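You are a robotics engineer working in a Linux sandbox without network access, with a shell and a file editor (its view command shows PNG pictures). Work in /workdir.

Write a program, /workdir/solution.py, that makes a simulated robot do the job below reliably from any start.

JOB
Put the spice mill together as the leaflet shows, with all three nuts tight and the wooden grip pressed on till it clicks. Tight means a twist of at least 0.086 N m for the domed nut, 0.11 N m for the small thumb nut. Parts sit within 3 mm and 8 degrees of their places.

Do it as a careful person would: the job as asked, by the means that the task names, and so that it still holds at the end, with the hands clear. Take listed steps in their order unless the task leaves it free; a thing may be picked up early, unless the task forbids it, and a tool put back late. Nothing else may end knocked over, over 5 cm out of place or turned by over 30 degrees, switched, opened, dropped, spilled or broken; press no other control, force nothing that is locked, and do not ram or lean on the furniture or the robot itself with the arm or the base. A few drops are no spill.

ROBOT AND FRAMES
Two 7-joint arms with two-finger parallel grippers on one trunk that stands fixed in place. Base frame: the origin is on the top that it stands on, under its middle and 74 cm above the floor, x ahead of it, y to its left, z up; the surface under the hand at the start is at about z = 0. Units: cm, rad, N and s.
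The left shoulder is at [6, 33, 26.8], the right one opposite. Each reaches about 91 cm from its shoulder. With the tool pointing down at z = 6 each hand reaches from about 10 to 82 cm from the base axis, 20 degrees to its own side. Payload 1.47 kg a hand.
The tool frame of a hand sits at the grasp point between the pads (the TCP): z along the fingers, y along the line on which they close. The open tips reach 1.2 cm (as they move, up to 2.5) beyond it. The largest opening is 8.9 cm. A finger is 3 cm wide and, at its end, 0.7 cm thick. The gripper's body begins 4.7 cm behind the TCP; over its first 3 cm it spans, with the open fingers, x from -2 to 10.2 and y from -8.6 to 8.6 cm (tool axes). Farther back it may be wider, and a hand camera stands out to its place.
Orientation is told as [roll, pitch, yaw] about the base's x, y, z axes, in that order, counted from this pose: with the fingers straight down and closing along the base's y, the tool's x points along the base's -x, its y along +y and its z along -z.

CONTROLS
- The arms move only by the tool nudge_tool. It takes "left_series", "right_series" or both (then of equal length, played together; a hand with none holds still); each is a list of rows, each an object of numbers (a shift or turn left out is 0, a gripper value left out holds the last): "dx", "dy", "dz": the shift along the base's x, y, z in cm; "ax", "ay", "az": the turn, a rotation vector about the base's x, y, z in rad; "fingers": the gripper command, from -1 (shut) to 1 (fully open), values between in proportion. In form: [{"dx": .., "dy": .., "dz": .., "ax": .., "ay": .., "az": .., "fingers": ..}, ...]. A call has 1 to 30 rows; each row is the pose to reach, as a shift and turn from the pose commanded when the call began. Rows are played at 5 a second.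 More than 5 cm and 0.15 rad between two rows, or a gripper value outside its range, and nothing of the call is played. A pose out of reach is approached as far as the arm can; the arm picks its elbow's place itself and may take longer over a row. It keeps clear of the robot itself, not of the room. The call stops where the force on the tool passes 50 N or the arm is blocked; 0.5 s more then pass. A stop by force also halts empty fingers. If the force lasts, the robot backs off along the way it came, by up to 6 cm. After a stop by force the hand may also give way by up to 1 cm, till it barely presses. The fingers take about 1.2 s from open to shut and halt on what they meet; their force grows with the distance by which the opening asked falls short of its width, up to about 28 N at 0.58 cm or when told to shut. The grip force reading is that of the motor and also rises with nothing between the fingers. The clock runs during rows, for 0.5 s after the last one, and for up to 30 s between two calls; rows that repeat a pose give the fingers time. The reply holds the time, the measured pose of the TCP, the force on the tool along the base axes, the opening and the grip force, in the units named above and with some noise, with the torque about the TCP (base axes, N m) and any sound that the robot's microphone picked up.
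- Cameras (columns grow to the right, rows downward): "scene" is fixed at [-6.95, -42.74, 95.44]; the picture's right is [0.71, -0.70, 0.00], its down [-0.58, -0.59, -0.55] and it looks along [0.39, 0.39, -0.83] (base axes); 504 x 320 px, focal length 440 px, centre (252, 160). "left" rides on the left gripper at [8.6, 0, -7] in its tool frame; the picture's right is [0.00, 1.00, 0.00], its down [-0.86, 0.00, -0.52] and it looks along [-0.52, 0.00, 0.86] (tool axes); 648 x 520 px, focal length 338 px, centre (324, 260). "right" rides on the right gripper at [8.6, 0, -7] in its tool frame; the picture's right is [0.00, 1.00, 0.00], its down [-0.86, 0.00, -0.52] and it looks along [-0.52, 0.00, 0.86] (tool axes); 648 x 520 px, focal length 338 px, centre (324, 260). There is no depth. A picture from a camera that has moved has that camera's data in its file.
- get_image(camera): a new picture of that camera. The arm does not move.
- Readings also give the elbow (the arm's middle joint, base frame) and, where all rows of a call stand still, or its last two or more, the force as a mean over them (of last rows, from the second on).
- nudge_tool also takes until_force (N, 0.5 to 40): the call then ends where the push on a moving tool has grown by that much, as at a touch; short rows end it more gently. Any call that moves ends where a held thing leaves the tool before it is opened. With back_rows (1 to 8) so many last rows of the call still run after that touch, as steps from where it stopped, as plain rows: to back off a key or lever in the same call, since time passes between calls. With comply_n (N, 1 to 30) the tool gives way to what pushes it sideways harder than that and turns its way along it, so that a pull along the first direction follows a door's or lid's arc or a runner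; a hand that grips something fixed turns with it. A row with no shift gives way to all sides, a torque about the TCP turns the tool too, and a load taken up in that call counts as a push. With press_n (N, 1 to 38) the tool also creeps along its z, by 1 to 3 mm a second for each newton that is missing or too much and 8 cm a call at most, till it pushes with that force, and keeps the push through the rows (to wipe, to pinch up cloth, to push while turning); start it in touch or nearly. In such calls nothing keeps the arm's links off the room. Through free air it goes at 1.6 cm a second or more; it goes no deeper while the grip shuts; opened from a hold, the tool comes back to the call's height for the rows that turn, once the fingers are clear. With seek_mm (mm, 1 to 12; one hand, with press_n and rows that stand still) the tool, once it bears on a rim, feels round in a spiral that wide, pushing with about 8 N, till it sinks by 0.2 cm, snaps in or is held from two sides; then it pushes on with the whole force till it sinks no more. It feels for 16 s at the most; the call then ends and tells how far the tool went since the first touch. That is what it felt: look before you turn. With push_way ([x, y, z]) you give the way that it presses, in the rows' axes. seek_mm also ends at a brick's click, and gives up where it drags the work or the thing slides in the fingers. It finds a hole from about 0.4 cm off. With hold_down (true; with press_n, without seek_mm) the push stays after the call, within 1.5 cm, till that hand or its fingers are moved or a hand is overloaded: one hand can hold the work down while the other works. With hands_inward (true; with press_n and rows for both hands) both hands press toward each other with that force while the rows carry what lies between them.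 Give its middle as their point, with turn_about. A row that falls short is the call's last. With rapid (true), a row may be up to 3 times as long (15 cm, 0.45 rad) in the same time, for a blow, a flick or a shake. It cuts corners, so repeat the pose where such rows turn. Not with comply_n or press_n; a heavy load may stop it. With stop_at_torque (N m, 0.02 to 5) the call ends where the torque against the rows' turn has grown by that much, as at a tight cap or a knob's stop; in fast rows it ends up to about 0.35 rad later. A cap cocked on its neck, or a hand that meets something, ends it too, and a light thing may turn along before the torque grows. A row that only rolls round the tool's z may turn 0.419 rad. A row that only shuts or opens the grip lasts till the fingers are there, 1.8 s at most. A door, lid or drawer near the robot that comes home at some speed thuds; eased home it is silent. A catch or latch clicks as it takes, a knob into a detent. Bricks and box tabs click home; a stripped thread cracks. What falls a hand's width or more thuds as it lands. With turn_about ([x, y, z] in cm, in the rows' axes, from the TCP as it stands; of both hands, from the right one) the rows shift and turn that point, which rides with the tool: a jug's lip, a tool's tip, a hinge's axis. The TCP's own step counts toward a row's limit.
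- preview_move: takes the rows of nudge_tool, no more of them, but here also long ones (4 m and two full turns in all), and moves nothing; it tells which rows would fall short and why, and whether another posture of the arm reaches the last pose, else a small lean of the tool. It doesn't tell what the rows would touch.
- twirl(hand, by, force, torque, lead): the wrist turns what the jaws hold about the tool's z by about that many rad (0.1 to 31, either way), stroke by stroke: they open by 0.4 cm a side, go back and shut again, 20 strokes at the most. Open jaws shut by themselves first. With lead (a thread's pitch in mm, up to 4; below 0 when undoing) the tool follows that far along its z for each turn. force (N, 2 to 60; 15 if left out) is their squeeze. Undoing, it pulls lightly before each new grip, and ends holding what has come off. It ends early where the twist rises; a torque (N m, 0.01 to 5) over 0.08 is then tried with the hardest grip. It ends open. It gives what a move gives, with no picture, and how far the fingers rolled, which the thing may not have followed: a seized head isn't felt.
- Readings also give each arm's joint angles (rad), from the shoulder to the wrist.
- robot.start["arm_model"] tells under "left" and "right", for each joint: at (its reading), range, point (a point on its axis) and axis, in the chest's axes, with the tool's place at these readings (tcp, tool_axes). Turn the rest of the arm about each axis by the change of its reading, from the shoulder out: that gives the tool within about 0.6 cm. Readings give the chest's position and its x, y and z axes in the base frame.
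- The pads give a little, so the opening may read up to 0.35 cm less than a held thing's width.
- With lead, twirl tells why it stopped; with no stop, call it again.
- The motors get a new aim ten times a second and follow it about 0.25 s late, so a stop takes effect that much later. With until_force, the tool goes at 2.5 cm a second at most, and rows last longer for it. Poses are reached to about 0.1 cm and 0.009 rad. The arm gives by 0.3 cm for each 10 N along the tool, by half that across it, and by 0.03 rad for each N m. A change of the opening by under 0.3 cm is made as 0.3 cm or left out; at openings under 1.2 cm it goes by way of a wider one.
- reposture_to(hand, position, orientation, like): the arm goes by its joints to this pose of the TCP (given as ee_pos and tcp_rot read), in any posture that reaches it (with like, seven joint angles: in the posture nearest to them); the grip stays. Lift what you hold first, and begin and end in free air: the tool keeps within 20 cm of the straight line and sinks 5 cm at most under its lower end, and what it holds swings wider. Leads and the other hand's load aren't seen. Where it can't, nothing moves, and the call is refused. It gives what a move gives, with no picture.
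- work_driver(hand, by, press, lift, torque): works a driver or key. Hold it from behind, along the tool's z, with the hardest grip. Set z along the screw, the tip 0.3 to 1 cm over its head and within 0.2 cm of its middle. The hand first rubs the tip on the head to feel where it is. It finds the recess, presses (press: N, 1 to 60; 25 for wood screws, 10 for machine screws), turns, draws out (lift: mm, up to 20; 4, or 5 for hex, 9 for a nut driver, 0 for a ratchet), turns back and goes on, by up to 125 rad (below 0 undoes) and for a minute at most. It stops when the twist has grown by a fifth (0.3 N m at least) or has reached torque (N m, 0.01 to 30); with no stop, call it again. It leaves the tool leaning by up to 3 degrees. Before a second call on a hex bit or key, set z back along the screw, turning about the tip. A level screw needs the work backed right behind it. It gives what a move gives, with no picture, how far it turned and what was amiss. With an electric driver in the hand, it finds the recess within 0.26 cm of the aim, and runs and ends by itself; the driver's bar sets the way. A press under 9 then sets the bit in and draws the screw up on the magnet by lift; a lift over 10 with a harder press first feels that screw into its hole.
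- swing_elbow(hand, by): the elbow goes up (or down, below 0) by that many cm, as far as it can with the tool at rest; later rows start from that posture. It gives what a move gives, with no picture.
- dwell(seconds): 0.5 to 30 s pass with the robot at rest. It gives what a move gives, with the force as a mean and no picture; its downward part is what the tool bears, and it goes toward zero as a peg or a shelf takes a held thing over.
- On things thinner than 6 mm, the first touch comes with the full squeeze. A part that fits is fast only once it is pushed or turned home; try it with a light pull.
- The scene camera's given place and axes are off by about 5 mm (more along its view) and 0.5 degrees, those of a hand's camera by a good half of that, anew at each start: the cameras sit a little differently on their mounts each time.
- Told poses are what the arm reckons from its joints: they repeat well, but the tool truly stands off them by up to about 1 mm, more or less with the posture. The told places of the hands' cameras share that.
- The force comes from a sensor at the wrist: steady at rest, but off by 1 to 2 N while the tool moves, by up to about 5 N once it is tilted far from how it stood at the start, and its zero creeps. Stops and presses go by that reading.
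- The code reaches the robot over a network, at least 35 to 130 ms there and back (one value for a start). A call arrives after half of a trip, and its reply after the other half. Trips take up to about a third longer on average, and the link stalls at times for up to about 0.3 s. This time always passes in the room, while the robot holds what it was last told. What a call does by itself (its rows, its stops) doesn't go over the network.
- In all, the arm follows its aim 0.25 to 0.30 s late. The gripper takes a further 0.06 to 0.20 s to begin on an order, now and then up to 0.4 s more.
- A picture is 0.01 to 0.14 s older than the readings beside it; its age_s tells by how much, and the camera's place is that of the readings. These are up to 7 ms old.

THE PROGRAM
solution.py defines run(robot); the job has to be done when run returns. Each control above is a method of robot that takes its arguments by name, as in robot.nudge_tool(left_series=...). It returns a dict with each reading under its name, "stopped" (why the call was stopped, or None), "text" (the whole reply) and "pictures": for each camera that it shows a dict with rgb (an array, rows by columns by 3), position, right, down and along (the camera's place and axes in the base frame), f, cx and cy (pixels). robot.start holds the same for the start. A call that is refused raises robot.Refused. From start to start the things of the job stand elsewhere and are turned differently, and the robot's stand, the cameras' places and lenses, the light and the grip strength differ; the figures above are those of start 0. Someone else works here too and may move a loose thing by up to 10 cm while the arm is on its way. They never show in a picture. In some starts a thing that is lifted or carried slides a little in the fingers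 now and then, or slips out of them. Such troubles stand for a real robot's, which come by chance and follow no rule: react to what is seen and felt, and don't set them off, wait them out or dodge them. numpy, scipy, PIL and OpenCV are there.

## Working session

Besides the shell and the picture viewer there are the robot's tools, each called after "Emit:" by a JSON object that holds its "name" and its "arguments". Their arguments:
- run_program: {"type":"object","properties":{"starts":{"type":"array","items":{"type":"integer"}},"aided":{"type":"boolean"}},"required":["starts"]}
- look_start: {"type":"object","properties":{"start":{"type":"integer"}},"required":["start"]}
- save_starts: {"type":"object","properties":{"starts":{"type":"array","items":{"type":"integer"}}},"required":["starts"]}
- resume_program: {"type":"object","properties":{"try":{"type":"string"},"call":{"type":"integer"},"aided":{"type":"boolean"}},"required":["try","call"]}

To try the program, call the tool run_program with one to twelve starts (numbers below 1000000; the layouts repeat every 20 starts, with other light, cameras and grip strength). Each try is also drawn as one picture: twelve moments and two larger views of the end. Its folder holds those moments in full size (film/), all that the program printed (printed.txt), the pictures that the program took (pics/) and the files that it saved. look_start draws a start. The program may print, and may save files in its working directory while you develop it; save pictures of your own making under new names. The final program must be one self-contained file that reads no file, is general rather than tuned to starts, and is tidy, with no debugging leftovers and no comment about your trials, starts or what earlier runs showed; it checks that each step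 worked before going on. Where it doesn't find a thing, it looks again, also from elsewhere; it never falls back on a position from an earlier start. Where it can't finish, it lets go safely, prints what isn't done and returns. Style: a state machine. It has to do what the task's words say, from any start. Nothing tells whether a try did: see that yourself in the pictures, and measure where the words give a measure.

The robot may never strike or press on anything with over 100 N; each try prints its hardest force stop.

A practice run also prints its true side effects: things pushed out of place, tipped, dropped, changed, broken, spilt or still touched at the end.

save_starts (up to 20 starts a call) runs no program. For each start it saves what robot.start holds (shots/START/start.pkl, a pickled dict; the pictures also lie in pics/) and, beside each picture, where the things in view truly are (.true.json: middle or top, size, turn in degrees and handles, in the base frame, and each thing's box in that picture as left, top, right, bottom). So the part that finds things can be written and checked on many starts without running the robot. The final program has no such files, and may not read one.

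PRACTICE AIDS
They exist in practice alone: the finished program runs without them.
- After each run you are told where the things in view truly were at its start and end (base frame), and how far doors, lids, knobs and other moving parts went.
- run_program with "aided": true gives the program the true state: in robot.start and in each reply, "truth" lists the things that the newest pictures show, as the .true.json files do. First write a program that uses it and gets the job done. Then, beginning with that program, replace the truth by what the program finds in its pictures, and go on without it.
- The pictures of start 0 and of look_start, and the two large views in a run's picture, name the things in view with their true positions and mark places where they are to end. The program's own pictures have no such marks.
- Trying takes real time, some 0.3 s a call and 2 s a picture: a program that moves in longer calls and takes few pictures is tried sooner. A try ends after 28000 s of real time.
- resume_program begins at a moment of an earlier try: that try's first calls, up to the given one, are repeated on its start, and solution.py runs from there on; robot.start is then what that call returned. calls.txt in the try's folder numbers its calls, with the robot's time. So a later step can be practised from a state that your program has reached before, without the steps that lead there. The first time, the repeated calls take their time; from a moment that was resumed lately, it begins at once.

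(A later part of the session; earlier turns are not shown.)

```bash
cd /workdir; cat src/90_job.py
```

```text
# ---------------------------------------------------------------- the job

class State(Enum):
    SURVEY = auto()
    SQUARE_BOX = auto()
    NEXT_PART = auto()
    FIND = auto()
    SEARCH = auto()
    CHOOSE = auto()
    GRASP = auto()
    SET_DOWN = auto()
    CARRY = auto()
    GAUGE = auto()
    LINE_UP = auto()
    SLIDE_IN = auto()
    PUSH_HOME = auto()
    INSERT = auto()
    START_THREAD = auto()
    SCREW = auto()
    PRESS_ON = auto()
    RELEASE = auto()
    CHECK = auto()
    RECOVER = auto()
    FINISH = auto()


# How often a state may be entered for one part.
LIMITS = {State.SURVEY: 3, State.SQUARE_BOX: 6, State.FIND: 24, State.SEARCH: 10, State.CARRY: 14, State.LINE_UP: 24,
          State.PUSH_HOME: 6, State.SCREW: 6, State.PRESS_ON: 4, State.RECOVER: 20}

# The left hand's places, yaws and leans for an overview of the table; the right hand's are their mirror images.
OVERVIEW = [((34, 3, 26), 0.1, 0.15), ((42, 37, 26), 1.3, 0.45), ((23, 56, 28), 1.9, 0.55),
            ((20, 16, 29), 1.5, 0.2), ((25, 24, 28), 3.1, 0.3), ((31, 17, 26), 4.5, 0.6)]


class Job:
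    def __init__(self, robot):
        self.bench = Bench()
        self.rig, self.things = Rig(robot, self.bench), self.bench.things
        self.left, self.right = self.rig.hands
        self.step, self.plan, self.stage, self.views = None, None, 0, []
        self.visits, self.failed, self.last_place = Counter(), [], None
        self.threaded, self.felt_in, self.doubts, self.resume = False, False, 0, State.SURVEY

    @property
    def hand(self):
        return self.plan.hand

    @property
    def part(self):
        return self.things[self.step.name]

    def run(self, state=State.SURVEY):
        while state is not State.FINISH:
            self.visits[state] += 1
            if self.visits[state] > LIMITS.get(state, np.inf) or self.rig.calls > MOST_CALLS:
                break
            try:
                state = getattr(self, state.name.lower())()
            except Trouble as trouble:
                print(f"{state.name}: {trouble}")
                state = State.RECOVER
        self.finish()

    # ------------------------------------------------------------ looking

    def look(self, marks, shape, count, spans, slants, views=()):
        """Adds pictures of some points from new sides, taken by the nearer hand if it can."""
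        views, target = list(views), marks.mean(0)
        near = min(self.rig.hands, key=lambda hand: abs(hand.home[0][1] - target[1]) + 22 * hand.parked)
        for _ in range(count):
            for hand in (near, near.other):
                hand.other.park()
                pose = hand.vantage(marks, shape, [view.eye for view in views], spans, slants)
                if pose:
                    views.append(hand.picture_from(*pose))
                    break
        if not views:
            raise Trouble("no place to look from")
        return views

    def overview(self, shift):
        views = []
        for hand in self.rig.hands:
            hand.other.park()
            own = []
            for (x, y, z), yaw, lean in OVERVIEW:
                p, R = np.array([x + shift, hand.sign * y, z + abs(shift)], float), tool_axes(hand.sign * yaw, lean)
                q = hand.reach(p, R, self.bench.ground(), hand.other.blocks())
                if q is not None:
                    own.append(hand.picture_from(p, R, q))
            hand.sight_in(own)
            views += own
        return views

    def survey(self):
        self.things.clear()
        views = self.overview(3 * (self.visits[State.SURVEY] - 1))
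        if not self.bench.find_fixtures(views):
            return State.SURVEY
        self.bench.find_parts(Relief(views, *TABLE, 0.25))
        self.bench.measure_all(views)
        for view in views:
            (self.left if view.side == "left" else self.right).mount = view.mount
        self.resume = State.SQUARE_BOX
        return State.SQUARE_BOX

    def find(self):
        self.resume, self.threaded = State.FIND, False
        if self.step.name not in self.things:
            return State.SEARCH
        self.last_place, self.views = self.part.middle, []
        for count in (2, 1):
            span = 19 + self.part.shape.radius
            self.views = self.look(self.part.dots(30), self.part.shape, count, (span, span + 5), (0.7, 0.5, 0.9), self.views)
            if not self.bench.locate(self.step.name, self.views):
                return State.SEARCH
            if tilt(self.part.R) < 0.03:
                break
        return State.CHOOSE

    def search(self):
        """Looks around the place where the part was last seen, and the next time all over the table."""
        name = self.step.name
        self.things.pop(name, None)
        self.resume, self.bench.leniency = State.FIND, 1 + 0.5 * (self.visits[State.SEARCH] - 1)
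        if self.last_place is not None:
            middle, self.last_place = self.last_place * [1, 1, 0], None
            marks = middle + [(x, y, 1.5) for x, y in product((-9, -3, 3, 9), repeat=2)]
            views = self.look(marks, None, 4, (34, 39), (0.3, 0.45))
            self.bench.find_parts(Relief(views, middle[:2] - 24, middle[:2] + 24, 0.2))
        else:
            views, across = [], 3 * (self.visits[State.SEARCH] % 3)
            for board, corner in product(self.bench.boards, [(9, 8), (9, -8), (-11, -9), (-11, 9)]):
                marks = board.t + [(corner[0] + x, corner[1] + y, 1.5) for x, y in product((-4, 4), repeat=2)]
                views = self.look(marks, None, 1, (31 + across, 38), (0.3, 0.45), views)
            self.bench.find_parts(Relief(views, *TABLE, 0.25))
            if name not in self.things:
                self.bench.mistaken.clear()
                self.bench.find_parts_anew(Relief(views + self.overview(across - 3), *TABLE, 0.25))
        return State.CHECK if self.felt_in and name not in self.things else State.FIND

    # ------------------------------------------------------------ taking a part

    def square_box(self):
        """The drawer goes in from the front, so a box that faces away is turned by its seat ring."""
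        box = self.bench.box
        angle = np.clip(-heading(box.R), -1.7, 1.7)
        if abs(angle) < 0.35:
            return State.NEXT_PART
        p = box.t + UP * (BOX_TOP + 0.15 + tip_reach(6.4))
        hand, R, q = self.rig.handiest(p, circle(12), -1.15 * angle)
        hand.other.park()
        hand.travel(p + 6 * UP, R, q)
        hand.grip(7.8)
        if self.bench.follow_box([hand.picture()]) > 1:
            return State.SQUARE_BOX
        if hand.feel(p, 5, 0.3) > 0.3:
            raise Trouble("the fingers did not get round the seat ring")
        hand.grip(SHUT)
        shift = [0, np.clip(self.bench.middle[1] - box.t[1], -3, 3), 0]
        hand.move(hand.p + shift + 0.1 * UP, step=0.5)
        hand.move(hand.p, about_z(1.1 * angle) @ R)
        hand.grip(7.8)
        hand.move(hand.p + 8 * UP)
        self.bench.move_box(box.moved(shift, about_z(angle)))
        self.bench.follow_box(self.look(self.bench.box.dots(30), box.shape, 2, (32, 37), (0.5, 0.3)))
        return State.SQUARE_BOX

    def next_part(self):
        remaining = [step for step in STEPS if step.name not in self.bench.fitted]
        if not remaining:
            return State.FINISH
        self.step, self.plan = remaining[0], None
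        self.visits, self.failed, self.last_place, self.felt_in, self.bench.leniency = Counter(), [], None, False, 1.0
        return State.FIND

    def choose(self):
        self.plan = Planner(self.rig, self.step, self.failed).plan()
        if not self.plan:
            raise Trouble(f"no way to grasp the {self.step.name}")
        return State.GRASP

    def grasp(self):
        plan, hand, name, width = self.plan, self.hand, self.step.name, self.plan.pinch.band.width
        p, R = plan.pinch.pose(plan.spin, self.part)
        seen_twice = any(distance(place, self.part.middle) < 0.4 for place, *_ in self.failed)
        self.failed.append((self.part.middle, R, hand))
        above = way_out(R) * (self.part.skin[:, 2].max() - (p + tip_reach(width) * R[:, 2])[2] + 3.5)
        hand.other.park()
        hand.travel(p + above, R, plan.q)
        hand.grip(plan.opening)
        if not self.bench.confirm(name, hand.picture(), self.views) and not seen_twice:
            return State.FIND
        p, R = plan.pinch.pose(plan.spin, self.part)
        hand.move(p + above, R, 1.0)
        if hand.feel(p, 4, 0.25) > 0.25:
            raise Trouble(f"the fingers met something beside the {name}")
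        hand.grip(SHUT)
        if not -plan.pinch.band.play < hand.width - width < 0.3:
            raise Trouble(f"the fingers did not close on the {name}")
        plan.origin, centred = Goal(0, self.part, plan.q), hand.p + hand.R[:, 1] * ((p - hand.p) @ hand.R[:, 1])
        hand.load, self.felt_in = Load(name, width, *[self.part.within(R, centred)] * 2), False
        if hand.feel(hand.p + 3.5 * UP, 12, 0.35) > 0.5:
            hand.feel(p, 2, 0.2)
            hand.let_go(plan.opening)
            raise Trouble(f"the {name} did not come up")
        return State.CARRY if plan.to_seat else State.SET_DOWN

    def set_down(self):
        hand, goal = self.hand, self.plan.goal
        p, R = hand.pose_for(goal.thing)
        self.resume = State.FIND
        hand.other.park()
        hand.travel(p + 5 * UP, R, goal.q)
        if not 0.05 < hand.feel(p + UP * (goal.drop - 1.2), 2.5, 0.2) < 2.3 + 0.4 * self.plan.troubles:
            self.failed.append((goal.thing.middle, R, hand))
            raise Trouble(f"the {self.step.name} cannot be put down there")
        hand.let_go(min(hand.width + 1.2, WIDEST))
        hand.move(hand.p + 5 * UP)
        self.things[self.step.name] = goal.thing
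        return State.FIND

    # ------------------------------------------------------------ putting it in

    def target(self, height=0.0, aside=(0, 0, 0)):
        """Where the part is wanted, at some height over its seat."""
        step, base = self.step, self.things[self.step.base]
        thing = Thing(SHAPES[KIND[step.name]], self.plan.goal.thing.R, np.add(step.seat, aside)).placed(base.R, base.t).moved(height * UP)
        if step.base == "box" and thing.t[2] > 12:
            spindle = self.things["spindle"]
            thing.t[:2] = spindle.at([0, 0, min(thing.middle[2], SPINDLE_TOP) - spindle.t[2]])[:2]
            if step.name == "crank":
                thing.R = about_z(wrap(heading(spindle.R) - heading(thing.R), QUARTER)) @ thing.R
        return thing

    def staged(self):
        return self.target(self.step.stages[self.stage], DRAWER_OUT * (self.step.name == "drawer"))

    def bring_helper(self, marks, poses=()):
        """Takes the other hand to a new side from which it sees these points, clear of the working arm in the given poses."""
        hand, helper = self.hand, self.hand.other
        postures = [q for q in (hand.chain.inverse(p, R, hand.q, 0) for p, R in poses) if q is not None]
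        p, R = poses[0] if poses else (hand.p, hand.R)
        helper.grip(SHUT)
        for _ in range(3):
            eyes = [p + R @ CAMERA_AT, *self.plan.eyes[-2:] * bool(poses)]
            pose = helper.vantage(marks, self.part.shape, eyes, (23, 27, 32), (1.05, 0.85, 1.25), postures)
            if not pose:
                return
            with suppress(Shortfall):
                helper.travel(*pose)
                self.plan.eyes += (helper.p + helper.R @ CAMERA_AT,)
                return

    def both_views(self):
        return [hand.picture() for hand in self.rig.hands if not hand.parked]

    def carry(self):
        hand, step, self.stage, self.resume = self.hand, self.step, 0, State.FIND
        hand.other.park()
        staged = self.staged()
        p, R = hand.pose_for(staged)
        top = max(self.things[name].skin[:, 2].max() for name in ("box", *self.bench.fitted))
        hand.travel(p + UP * max(3, top + 2 - staged.t[2]), R, self.plan.goal.q)
        hand.tare()
        seat, _ = hand.pose_for(self.target(0, DRAWER_LET_GO * (step.name == "drawer")))
        carried, self.things[step.name] = self.part, staged
        lower = staged.dots(60)
        lower = lower[lower[:, 2] < staged.t[2] + 2.5]
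        marks = np.r_[lower, np.linspace(staged.t - 0.7 * UP, staged.t - 2 * UP, len(lower))] if step.name != "drawer" else lower
        self.bring_helper(marks, [(p, R), (seat, R), (seat + 5.5 * UP, R)])
        self.things[step.name] = carried
        views = self.both_views()
        if self.bench.follow_box(views) > 1.5:
            return State.CARRY
        self.measure(views)
        return State.GAUGE if step.name == "spindle" else State.LINE_UP

    def gauge(self):
        """Touches the box's top with the spindle's foot, to learn whether it has slid in the fingers."""
        hand = self.hand
        p, R = hand.pose_for(self.target(BOX_TOP - SPINDLE_FOOT, (-1.1, 1.1, 0)))
        hand.move(np.array([*p[:2], hand.p[2]]), R, 1.0)
        sag = hand.feel(p - 1.4 * UP, 2.5, 0.12) - 1.4
        if sag < -1.3:
            raise Trouble("the spindle did not touch the box")
        if abs(sag) > 0.2:
            hand.load.thing = hand.load.anchor = self.part.moved(-sag * UP).within(hand.R, hand.p)
        hand.move(hand.p + 2 * UP)
        return State.LINE_UP

    def measure(self, views):
        """Measures the held part together with the mill, so that the cameras' errors cancel.

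        The part counts as sitting the way it was grasped, unless the pictures clearly show that it has slid or pivoted."""
        hand, load, kind = self.hand, self.hand.load, KIND[self.step.name]
        grasped = load.anchor.placed(hand.R, hand.p)
        firm, loose = (grip_tie(hand.R[:, 1], grasped.R[:, 2], kind in ("hopper", "ring", "spindle"), free) for free in (False, True))

        def fit(starts, tie):
            return max((refine(start, views, (3, 3, 2, 1.5), tie) for start in starts),
                       key=lambda thing: support(thing, views)[0] - 0.1 * distance(thing.middle, grasped.middle))

        def pivoted(thing):
            return fit([thing.moved(R=turn(angle * hand.R[:, 1])) for angle in (0, *both(0.15), *both(0.3))], loose)

        slides = product((-0.6, -0.3, 0, 0.3, 0.6), [0], (-0.4, 0, 0.3, 0.6, 0.9))
        still, slid = fit([grasped], firm), fit([self.part, *(grasped.moved(hand.R @ slide) for slide in slides)], firm)
        for_slide = 0.1 if sum(support(slid, [view])[0] > 0 for view in views) > 1 else 0.2
        for_pivot = 0.15 if self.step.sweep else 0.05
        options = [(still, firm, 0), (slid, firm, for_slide), (pivoted(still), loose, for_pivot), (pivoted(slid), loose, for_slide + for_pivot)]
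        part, tie, _ = max(options, key=lambda option: max(support(option[0], views)[0], 0.35) - option[2])
        part, = self.bench.measure_mill(views, [part], [tie])
        load.thing = (keyed(kind, part, views) if kind in KEYS else part).within(hand.R, hand.p)
        if support(part, views)[0] > support(still, views)[0] + 0.22:
            load.anchor = load.thing
        if self.step.name == "crank":
            self.things["spindle"] = keyed("spindle", self.things["spindle"], views)
        hand.read()

    def line_up(self):
        hand = self.hand
        p, R = hand.pose_for(self.staged())
        hand.move(np.array([*p[:2], hand.p[2]]), R, 1.0)
        if hand.feel(p, 3, 0.4) > 0.3:
            raise Trouble(f"the {self.step.name} touched too early")
        for _ in range(3):
            self.measure(self.both_views())
            staged = self.staged()
            miss = distance(self.part.t, staged.t) + 3 * angle_between(self.part.R, staged.R)
            hand.move(*hand.pose_for(staged), 1.0)
            if miss < 0.25:
                break
        return State.SLIDE_IN if self.step.name == "drawer" else State.INSERT

    def slide_in(self):
        """Sets the drawer against the box over its opening, and wipes it down from side to side until it goes in."""
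        hand, out, (way, side, _) = self.hand, self.hand.p, self.bench.box.R.T

        def still_to(place):
            return (hand.pose_for(self.target(0, place))[0] - hand.p) @ way

        entered, top = hand.pose_for(self.target(0, DRAWER_ENTERED))[0], 0.4 + 0.45 * (self.plan.misses % 2)
        hand.move(np.array([*out[:2], entered[2] + top]))
        hand.feel(entered + top * UP, 3, 0.15)
        for level in np.arange(top - 0.22, -0.5, -0.22):
            if still_to(DRAWER_ENTERED) > 0.5:
                middle = entered - still_to(DRAWER_ENTERED) * way + level * UP
                hand.press([(middle + 0.3 * np.sin(a) * side, hand.R) for a in (*circle(8), 0)], 2, way)
        for _ in range(7):
            if still_to(DRAWER_ENTERED) < 0.5 and still_to(DRAWER_LET_GO) > 0.3:
                hand.feel(hand.p + min(still_to(DRAWER_LET_GO), 1.3) * way + hand.give(way, 8), 5, 0.2)
        self.bench.follow_box(self.both_views())
        if still_to(DRAWER_LET_GO) > 1.8:
            hand.move(hand.p - way * ((hand.p - out) @ way), step=1.0)
            hand.move(out, step=1.0)
            return self.missed()
        self.resume = State.PUSH_HOME
        hand.let_go(hand.width + 1.2)
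        hand.move(hand.p + 4 * UP)
        return State.PUSH_HOME

    def push_home(self):
        """Pushes the drawer in by its knob; where the fingers come to a stop tells whether it is home."""
        hand, seat = self.hand, self.target()
        knob = np.array([-7.0, 0, 1.0 + tip_reach(0)])
        before = self.part.at(knob - [0.9, 0, 0])
        hand.move(np.array([*before[:2], hand.p[2]]), seat.R @ tool_axes(self.plan.spin))
        hand.grip(SHUT)
        hand.feel(before, 3, 0.3)
        hand.feel(seat.at(knob + [0.7, 0, 0]), 2 + 2 * self.visits[State.PUSH_HOME], 0.15)
        stop = hand.p
        hand.move(hand.p - seat.R[:, 0])
        hand.move(hand.p + 11 * UP)
        self.bench.follow_box(self.both_views())
        seat = self.target()
        short = knob[0] - seat.own(stop)[0]
        self.things["drawer"] = seat.moved(-max(short, 0) * seat.R[:, 0])
        if short < -0.45:
            self.last_place = seat.at(DRAWER_OUT)
            return State.SEARCH
        return State.PUSH_HOME if short > 0.22 else self.done()

    def stir(self, radius, angle):
        """Moves the part about under a light push, so that it finds its hole."""
        hand, part = self.hand, self.part
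        hand.press([hand.pose_for(Thing(part.shape, about_z(angle * np.sin(a)) @ part.R,
                                        part.t + radius * np.array([np.cos(2 * a), np.sin(2 * a), 0]) * (a > 0)))
                    for a in (*circle(14)[1:], 0)], 3)

    def insert(self):
        hand, step, self.resume, self.doubts, self.rig.heard = self.hand, self.step, State.CHECK, 0, ""
        last = self.stage + 1 == len(step.stages)
        height = (self.plan.goal.drop or -0.15) if last else step.stages[self.stage + 1]
        p, start = hand.pose_for(self.target(height))[0], hand.p
        for k, radius in enumerate((0.1, 0.2, 0.3, 0.4, 0) if self.plan.misses % 2 else (0.07, 0.14, 0.22, 0.1, 0)):
            allowed = step.slack if k > (2 if step.sweep else 0) else 0.2 + step.proud
            if hand.p[2] - p[2] < 0.05 or hand.feel(p) + min(height, 0) < allowed:
                if not last:
                    self.stage += 1
                    return State.LINE_UP
                return State.START_THREAD if step.sweep else State.RELEASE
            if radius:
                self.stir(radius, step.wiggle * (k + 1) / 4)
                p[:2] = hand.p[:2]
        hand.move(np.array([*hand.p[:2], start[2]]), step=1.0)
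        return self.missed()

    def missed(self):
        """The part is lined up anew; every second time it is brought anew."""
        self.plan.misses += 1
        if self.plan.misses % 2 == 0:
            raise Trouble(f"the {self.step.name} does not go in")
        return State.LINE_UP

    def release(self):
        hand = self.hand
        if self.step.name == "crank":
            hand.move(*hand.pose_for(Thing(self.part.shape, self.bench.box.R @ self.plan.goal.thing.R, self.part.t)))
        if self.step.name == "hopper":  # its bearing then holds the spindle upright against the crank's weight
            hand.move(hand.p + 0.2 * self.bench.box.R[:, 1])
        hand.let_go(min(hand.width + 0.8, WIDEST))
        self.felt_in = True
        hand.feel(hand.p + 2.5 * UP, 5, 0.4)
        hand.grip(min(hand.width + 2, WIDEST))
        hand.move(hand.p + 3 * UP)
        return State.CHECK

    # ------------------------------------------------------------ nuts and grip

    def cage_crank(self):
        """The other hand's fingers stand on both sides of the crank, so that it cannot swing."""
        helper, crank, box = self.hand.other, self.things["crank"], self.bench.box

        def pose(way):
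            R = tool_axes(way + np.pi, -1.0)
            return box.t + about_z(way) @ [8.3, 0, 15.3] - tip_reach(2.2) * R[:, 2], R

        p, R = pose(heading(crank.R))
        q = helper.reach(p - 11 * R[:, 2], R, self.bench.ground(), self.hand.blocks())
        if q is None:
            raise Trouble("no way to hold the crank")
        helper.travel(p - 11 * R[:, 2], R, q)
        helper.grip(6)
        if helper.feel(p, 4, 0.4) > 0.5:
            raise Trouble("the fingers did not get round the crank")
        helper.grip(2.2)
        helper.move(*pose(heading(box.R) - QUARTER + 0.06), 0.5)

    def uncage_crank(self):
        helper = self.hand.other
        helper.grip(5)
        helper.move(helper.p - 11 * helper.R[:, 2])
        self.things["crank"] = Thing(SHAPES["crank"], self.bench.box.R @ about_z(-QUARTER), self.things["crank"].t)

    def start_thread(self):
        """Turns the nut under a light push, then tries with a light pull whether it has found its thread."""
        hand, step = self.hand, self.step
        hand.other.park()
        for _ in range(3):
            nut, angles = self.part, np.linspace(0, step.sweep / 3, 7)[1:]
            hand.press([hand.pose_for(Thing(nut.shape, about_z(-a) @ nut.R, nut.t + hand.give())) for a in angles], 4)
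        nut, pulls = self.part, []
        for _ in range(6):
            hand.play([(hand.p + 0.15 * UP, hand.R)] * 3)
            pulls.append(-hand.force[2])
            if pulls[-1] > 2.6 or len(pulls) > 1 and min(pulls[-2:]) > 1.3:
                hand.load, self.threaded, self.things[step.name] = None, True, nut
                return State.SCREW
        hand.move(hand.p + 0.6 * UP)
        raise Trouble(f"the {step.name} did not find its thread")

    def screw(self):
        hand, step, nut, opening = self.hand, self.step, self.part, self.plan.pinch.band.width + 0.7
        first = heading(self.bench.box.R @ self.plan.goal.thing.R) + self.plan.spin
        centre = self.plan.pinch.pose(0, Thing(nut.shape, np.eye(3), nut.t))[0]
        lowest = centre[2] - (nut.t[2] - step.seat[2])
        if distance(hand.p, centre) > 1:
            R = tool_axes(first - step.sweep / 2)
            hand.travel(centre + 5 * UP, R, self.plan.goal.q)
            hand.grip(opening + 0.8)
            hand.tare()
            if hand.feel(centre, 4, 0.25) > 0.3:
                raise Trouble(f"the fingers did not get round the {step.name}")
        hand.grip(opening)
        hand.move(centre)
        if step.name == "domed nut":
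            self.cage_crank()
        margins, self.felt_in = iter((0.06, 0.05, 0.04, 0.03)), False
        for _ in range(34):
            if hand.stroke(first, step.sweep, opening, PITCH * (hand.p[2] > lowest)):
                self.felt_in = self.tighten(first - step.sweep, step.torque + next(margins, 0.025))
                if self.felt_in:
                    break
        hand.grip(opening + 0.2)
        hand.move(hand.p + 5 * UP)
        if step.name == "domed nut":
            self.uncage_crank()
        self.things[step.name] = self.target()
        return State.CHECK

    def tighten(self, last, torque):
        """Turns on in small steps, as far as the stroke allows, until the wrist feels this twist."""
        hand = self.hand
        for k in range(8):
            if k > 1 and hand.torque[2] < 0.04 or wrap(heading(hand.R @ DOWN) - last) < -0.1:
                break
            hand.play([(hand.p, about_z(-a) @ hand.R) for a in (0.03, 0.06, 0.06, 0.06)])
            if hand.torque[2] > torque:
                return True
        return False

    def press_on(self):
        """Presses the grip down, at first with its dome between the fingertips, so that the crank cannot swing away."""
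        gap = 1.0 if self.visits[State.PRESS_ON] == 1 else SHUT
        p = self.part.at([0, 0, 3.4]) + tip_reach(gap) * UP
        hand, R, q = self.rig.handiest(p, np.add(heading(self.things["crank"].R), ACROSS))
        self.plan.hand = hand
        hand.other.park()
        hand.travel(p + 4 * UP, R, q)
        hand.grip(gap)
        if hand.feel(p - 0.7 * UP, 3, 0.2) < 0.05:
            raise Trouble("the fingers did not meet the grip")
        for force in (14, 22, 28, 34, 40):
            hand.feel(hand.p - (0.4 + 0.04 * force) * UP, force, 0.1)
            if hand.width > gap + 0.5:  # the dome has wedged the fingers apart
                hand.grip(4.5)
            if self.clicked or hand.width > 4 or hand.p[2] < p[2] - 1.3:
                break
        hand.move(hand.p + 5 * UP)
        return State.CHECK

    @property
    def clicked(self):
        return "snap" in self.rig.heard or "click" in self.rig.heard

    # ------------------------------------------------------------ checking and ending

    def check(self):
        step, kind = self.step, KIND[self.step.name]
        if not self.doubts and (self.hand.other.parked or step.sweep):
            self.bring_helper(self.target().dots(40))
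        views = self.look(self.target().dots(30), SHAPES[kind], 2, (22, 27), (0.55, 0.75)) if self.doubts else self.both_views()
        self.views = views
        self.bench.follow_box(views)
        self.bench.measure_mill(views)
        seat = self.target()
        if step.name == "crank":
            seat.R = self.bench.box.R @ self.plan.goal.thing.R
        seated = self.bench.swung(seat, views) if step.name == "crank" else refine(seat, views, (3, 2, 1.5), STANDING)
        tie = FREE if step.name == "crank" else STANDING
        raised = best_of([refine(seat.moved(s * UP), views, (3, 2, 1.5), tie) for s in (0.5, 0.9, 1.3, 1.8, 2.4, 3)], views)
        self.hand.other.park()
        if raised.t[2] > seat.t[2] + 0.45 and support(raised, views)[0] > max(support(seated, views)[0] + 0.08, 0.45):
            self.things[step.name], self.resume = raised, State.CHECK if self.threaded else State.FIND
            return State.SCREW if self.threaded else State.CHOOSE
        if support(seated, views)[0] < 0.35 and not (self.felt_in and self.doubts > 1) or step.sweep and not self.threaded:
            self.last_place, self.doubts = seat.middle, self.doubts + 1
            return State.CHECK if self.doubts == 1 else State.SEARCH
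        self.things[step.name] = seated if kind in ("spindle", "crank", "grip") else seat
        if step.sweep and not self.felt_in:
            return State.SCREW
        return State.PRESS_ON if step.name == "grip" and not self.clicked else self.done()

    def done(self):
        self.bench.fitted.append(self.step.name)
        return State.NEXT_PART

    def replan(self, to_seat):
        """Looks for another way for the held part: to its seat, or else to the table, or else back to where it was taken."""
        plan, planner = self.plan, Planner(self.rig, self.step, self.failed)
        grasp = plan.hand, plan.pinch, plan.spin
        seat = to_seat and planner.seat_goal(*grasp)
        ways = (UPRIGHT, LYING, ANYHOW) if KIND[self.step.name] in ROUND else (UPRIGHT, ANYHOW)
        spots = (planner.table_goal(*grasp, tips) for tips in ways if plan.troubles < 5 and isinstance(plan.pinch, Pinch))
        plan.goal, plan.to_seat = seat or next(filter(None, spots), plan.origin), bool(seat)

    def recover(self):
        if self.plan and self.hand.load:
            self.plan.troubles += 1
            self.replan(self.plan.to_seat and self.plan.troubles < 2)
            return State.CARRY if self.plan.to_seat else State.SET_DOWN
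        for hand in self.rig.hands:
            with suppress(Shortfall):
                if hand.p[2] < 28:
                    hand.grip(min(hand.width + 0.8, WIDEST))
                    hand.feel(hand.p + 5 * way_out(hand.R), 8, 0.5)
        if self.resume is State.CHECK:
            self.hand.other.park()
        return self.resume

    def finish(self):
        if self.plan and self.hand.load:
            with suppress(Trouble):
                self.replan(False)
                self.set_down()
        for hand in self.rig.hands:
            if hand.load:
                with suppress(Trouble):
                    hand.feel(hand.p * [1, 1, 0], 3, 0.3)
            with suppress(Trouble):
                if hand.p[2] < 28:
                    hand.let_go(min(hand.width + 1.2, WIDEST))
                hand.park()
        undone = [step.name for step in STEPS if step.name not in self.bench.fitted]
        print(f"Not done: {', '.join(undone)}." if undone else "The spice mill is put together.")


def run(robot):
    Job(robot).run()
```

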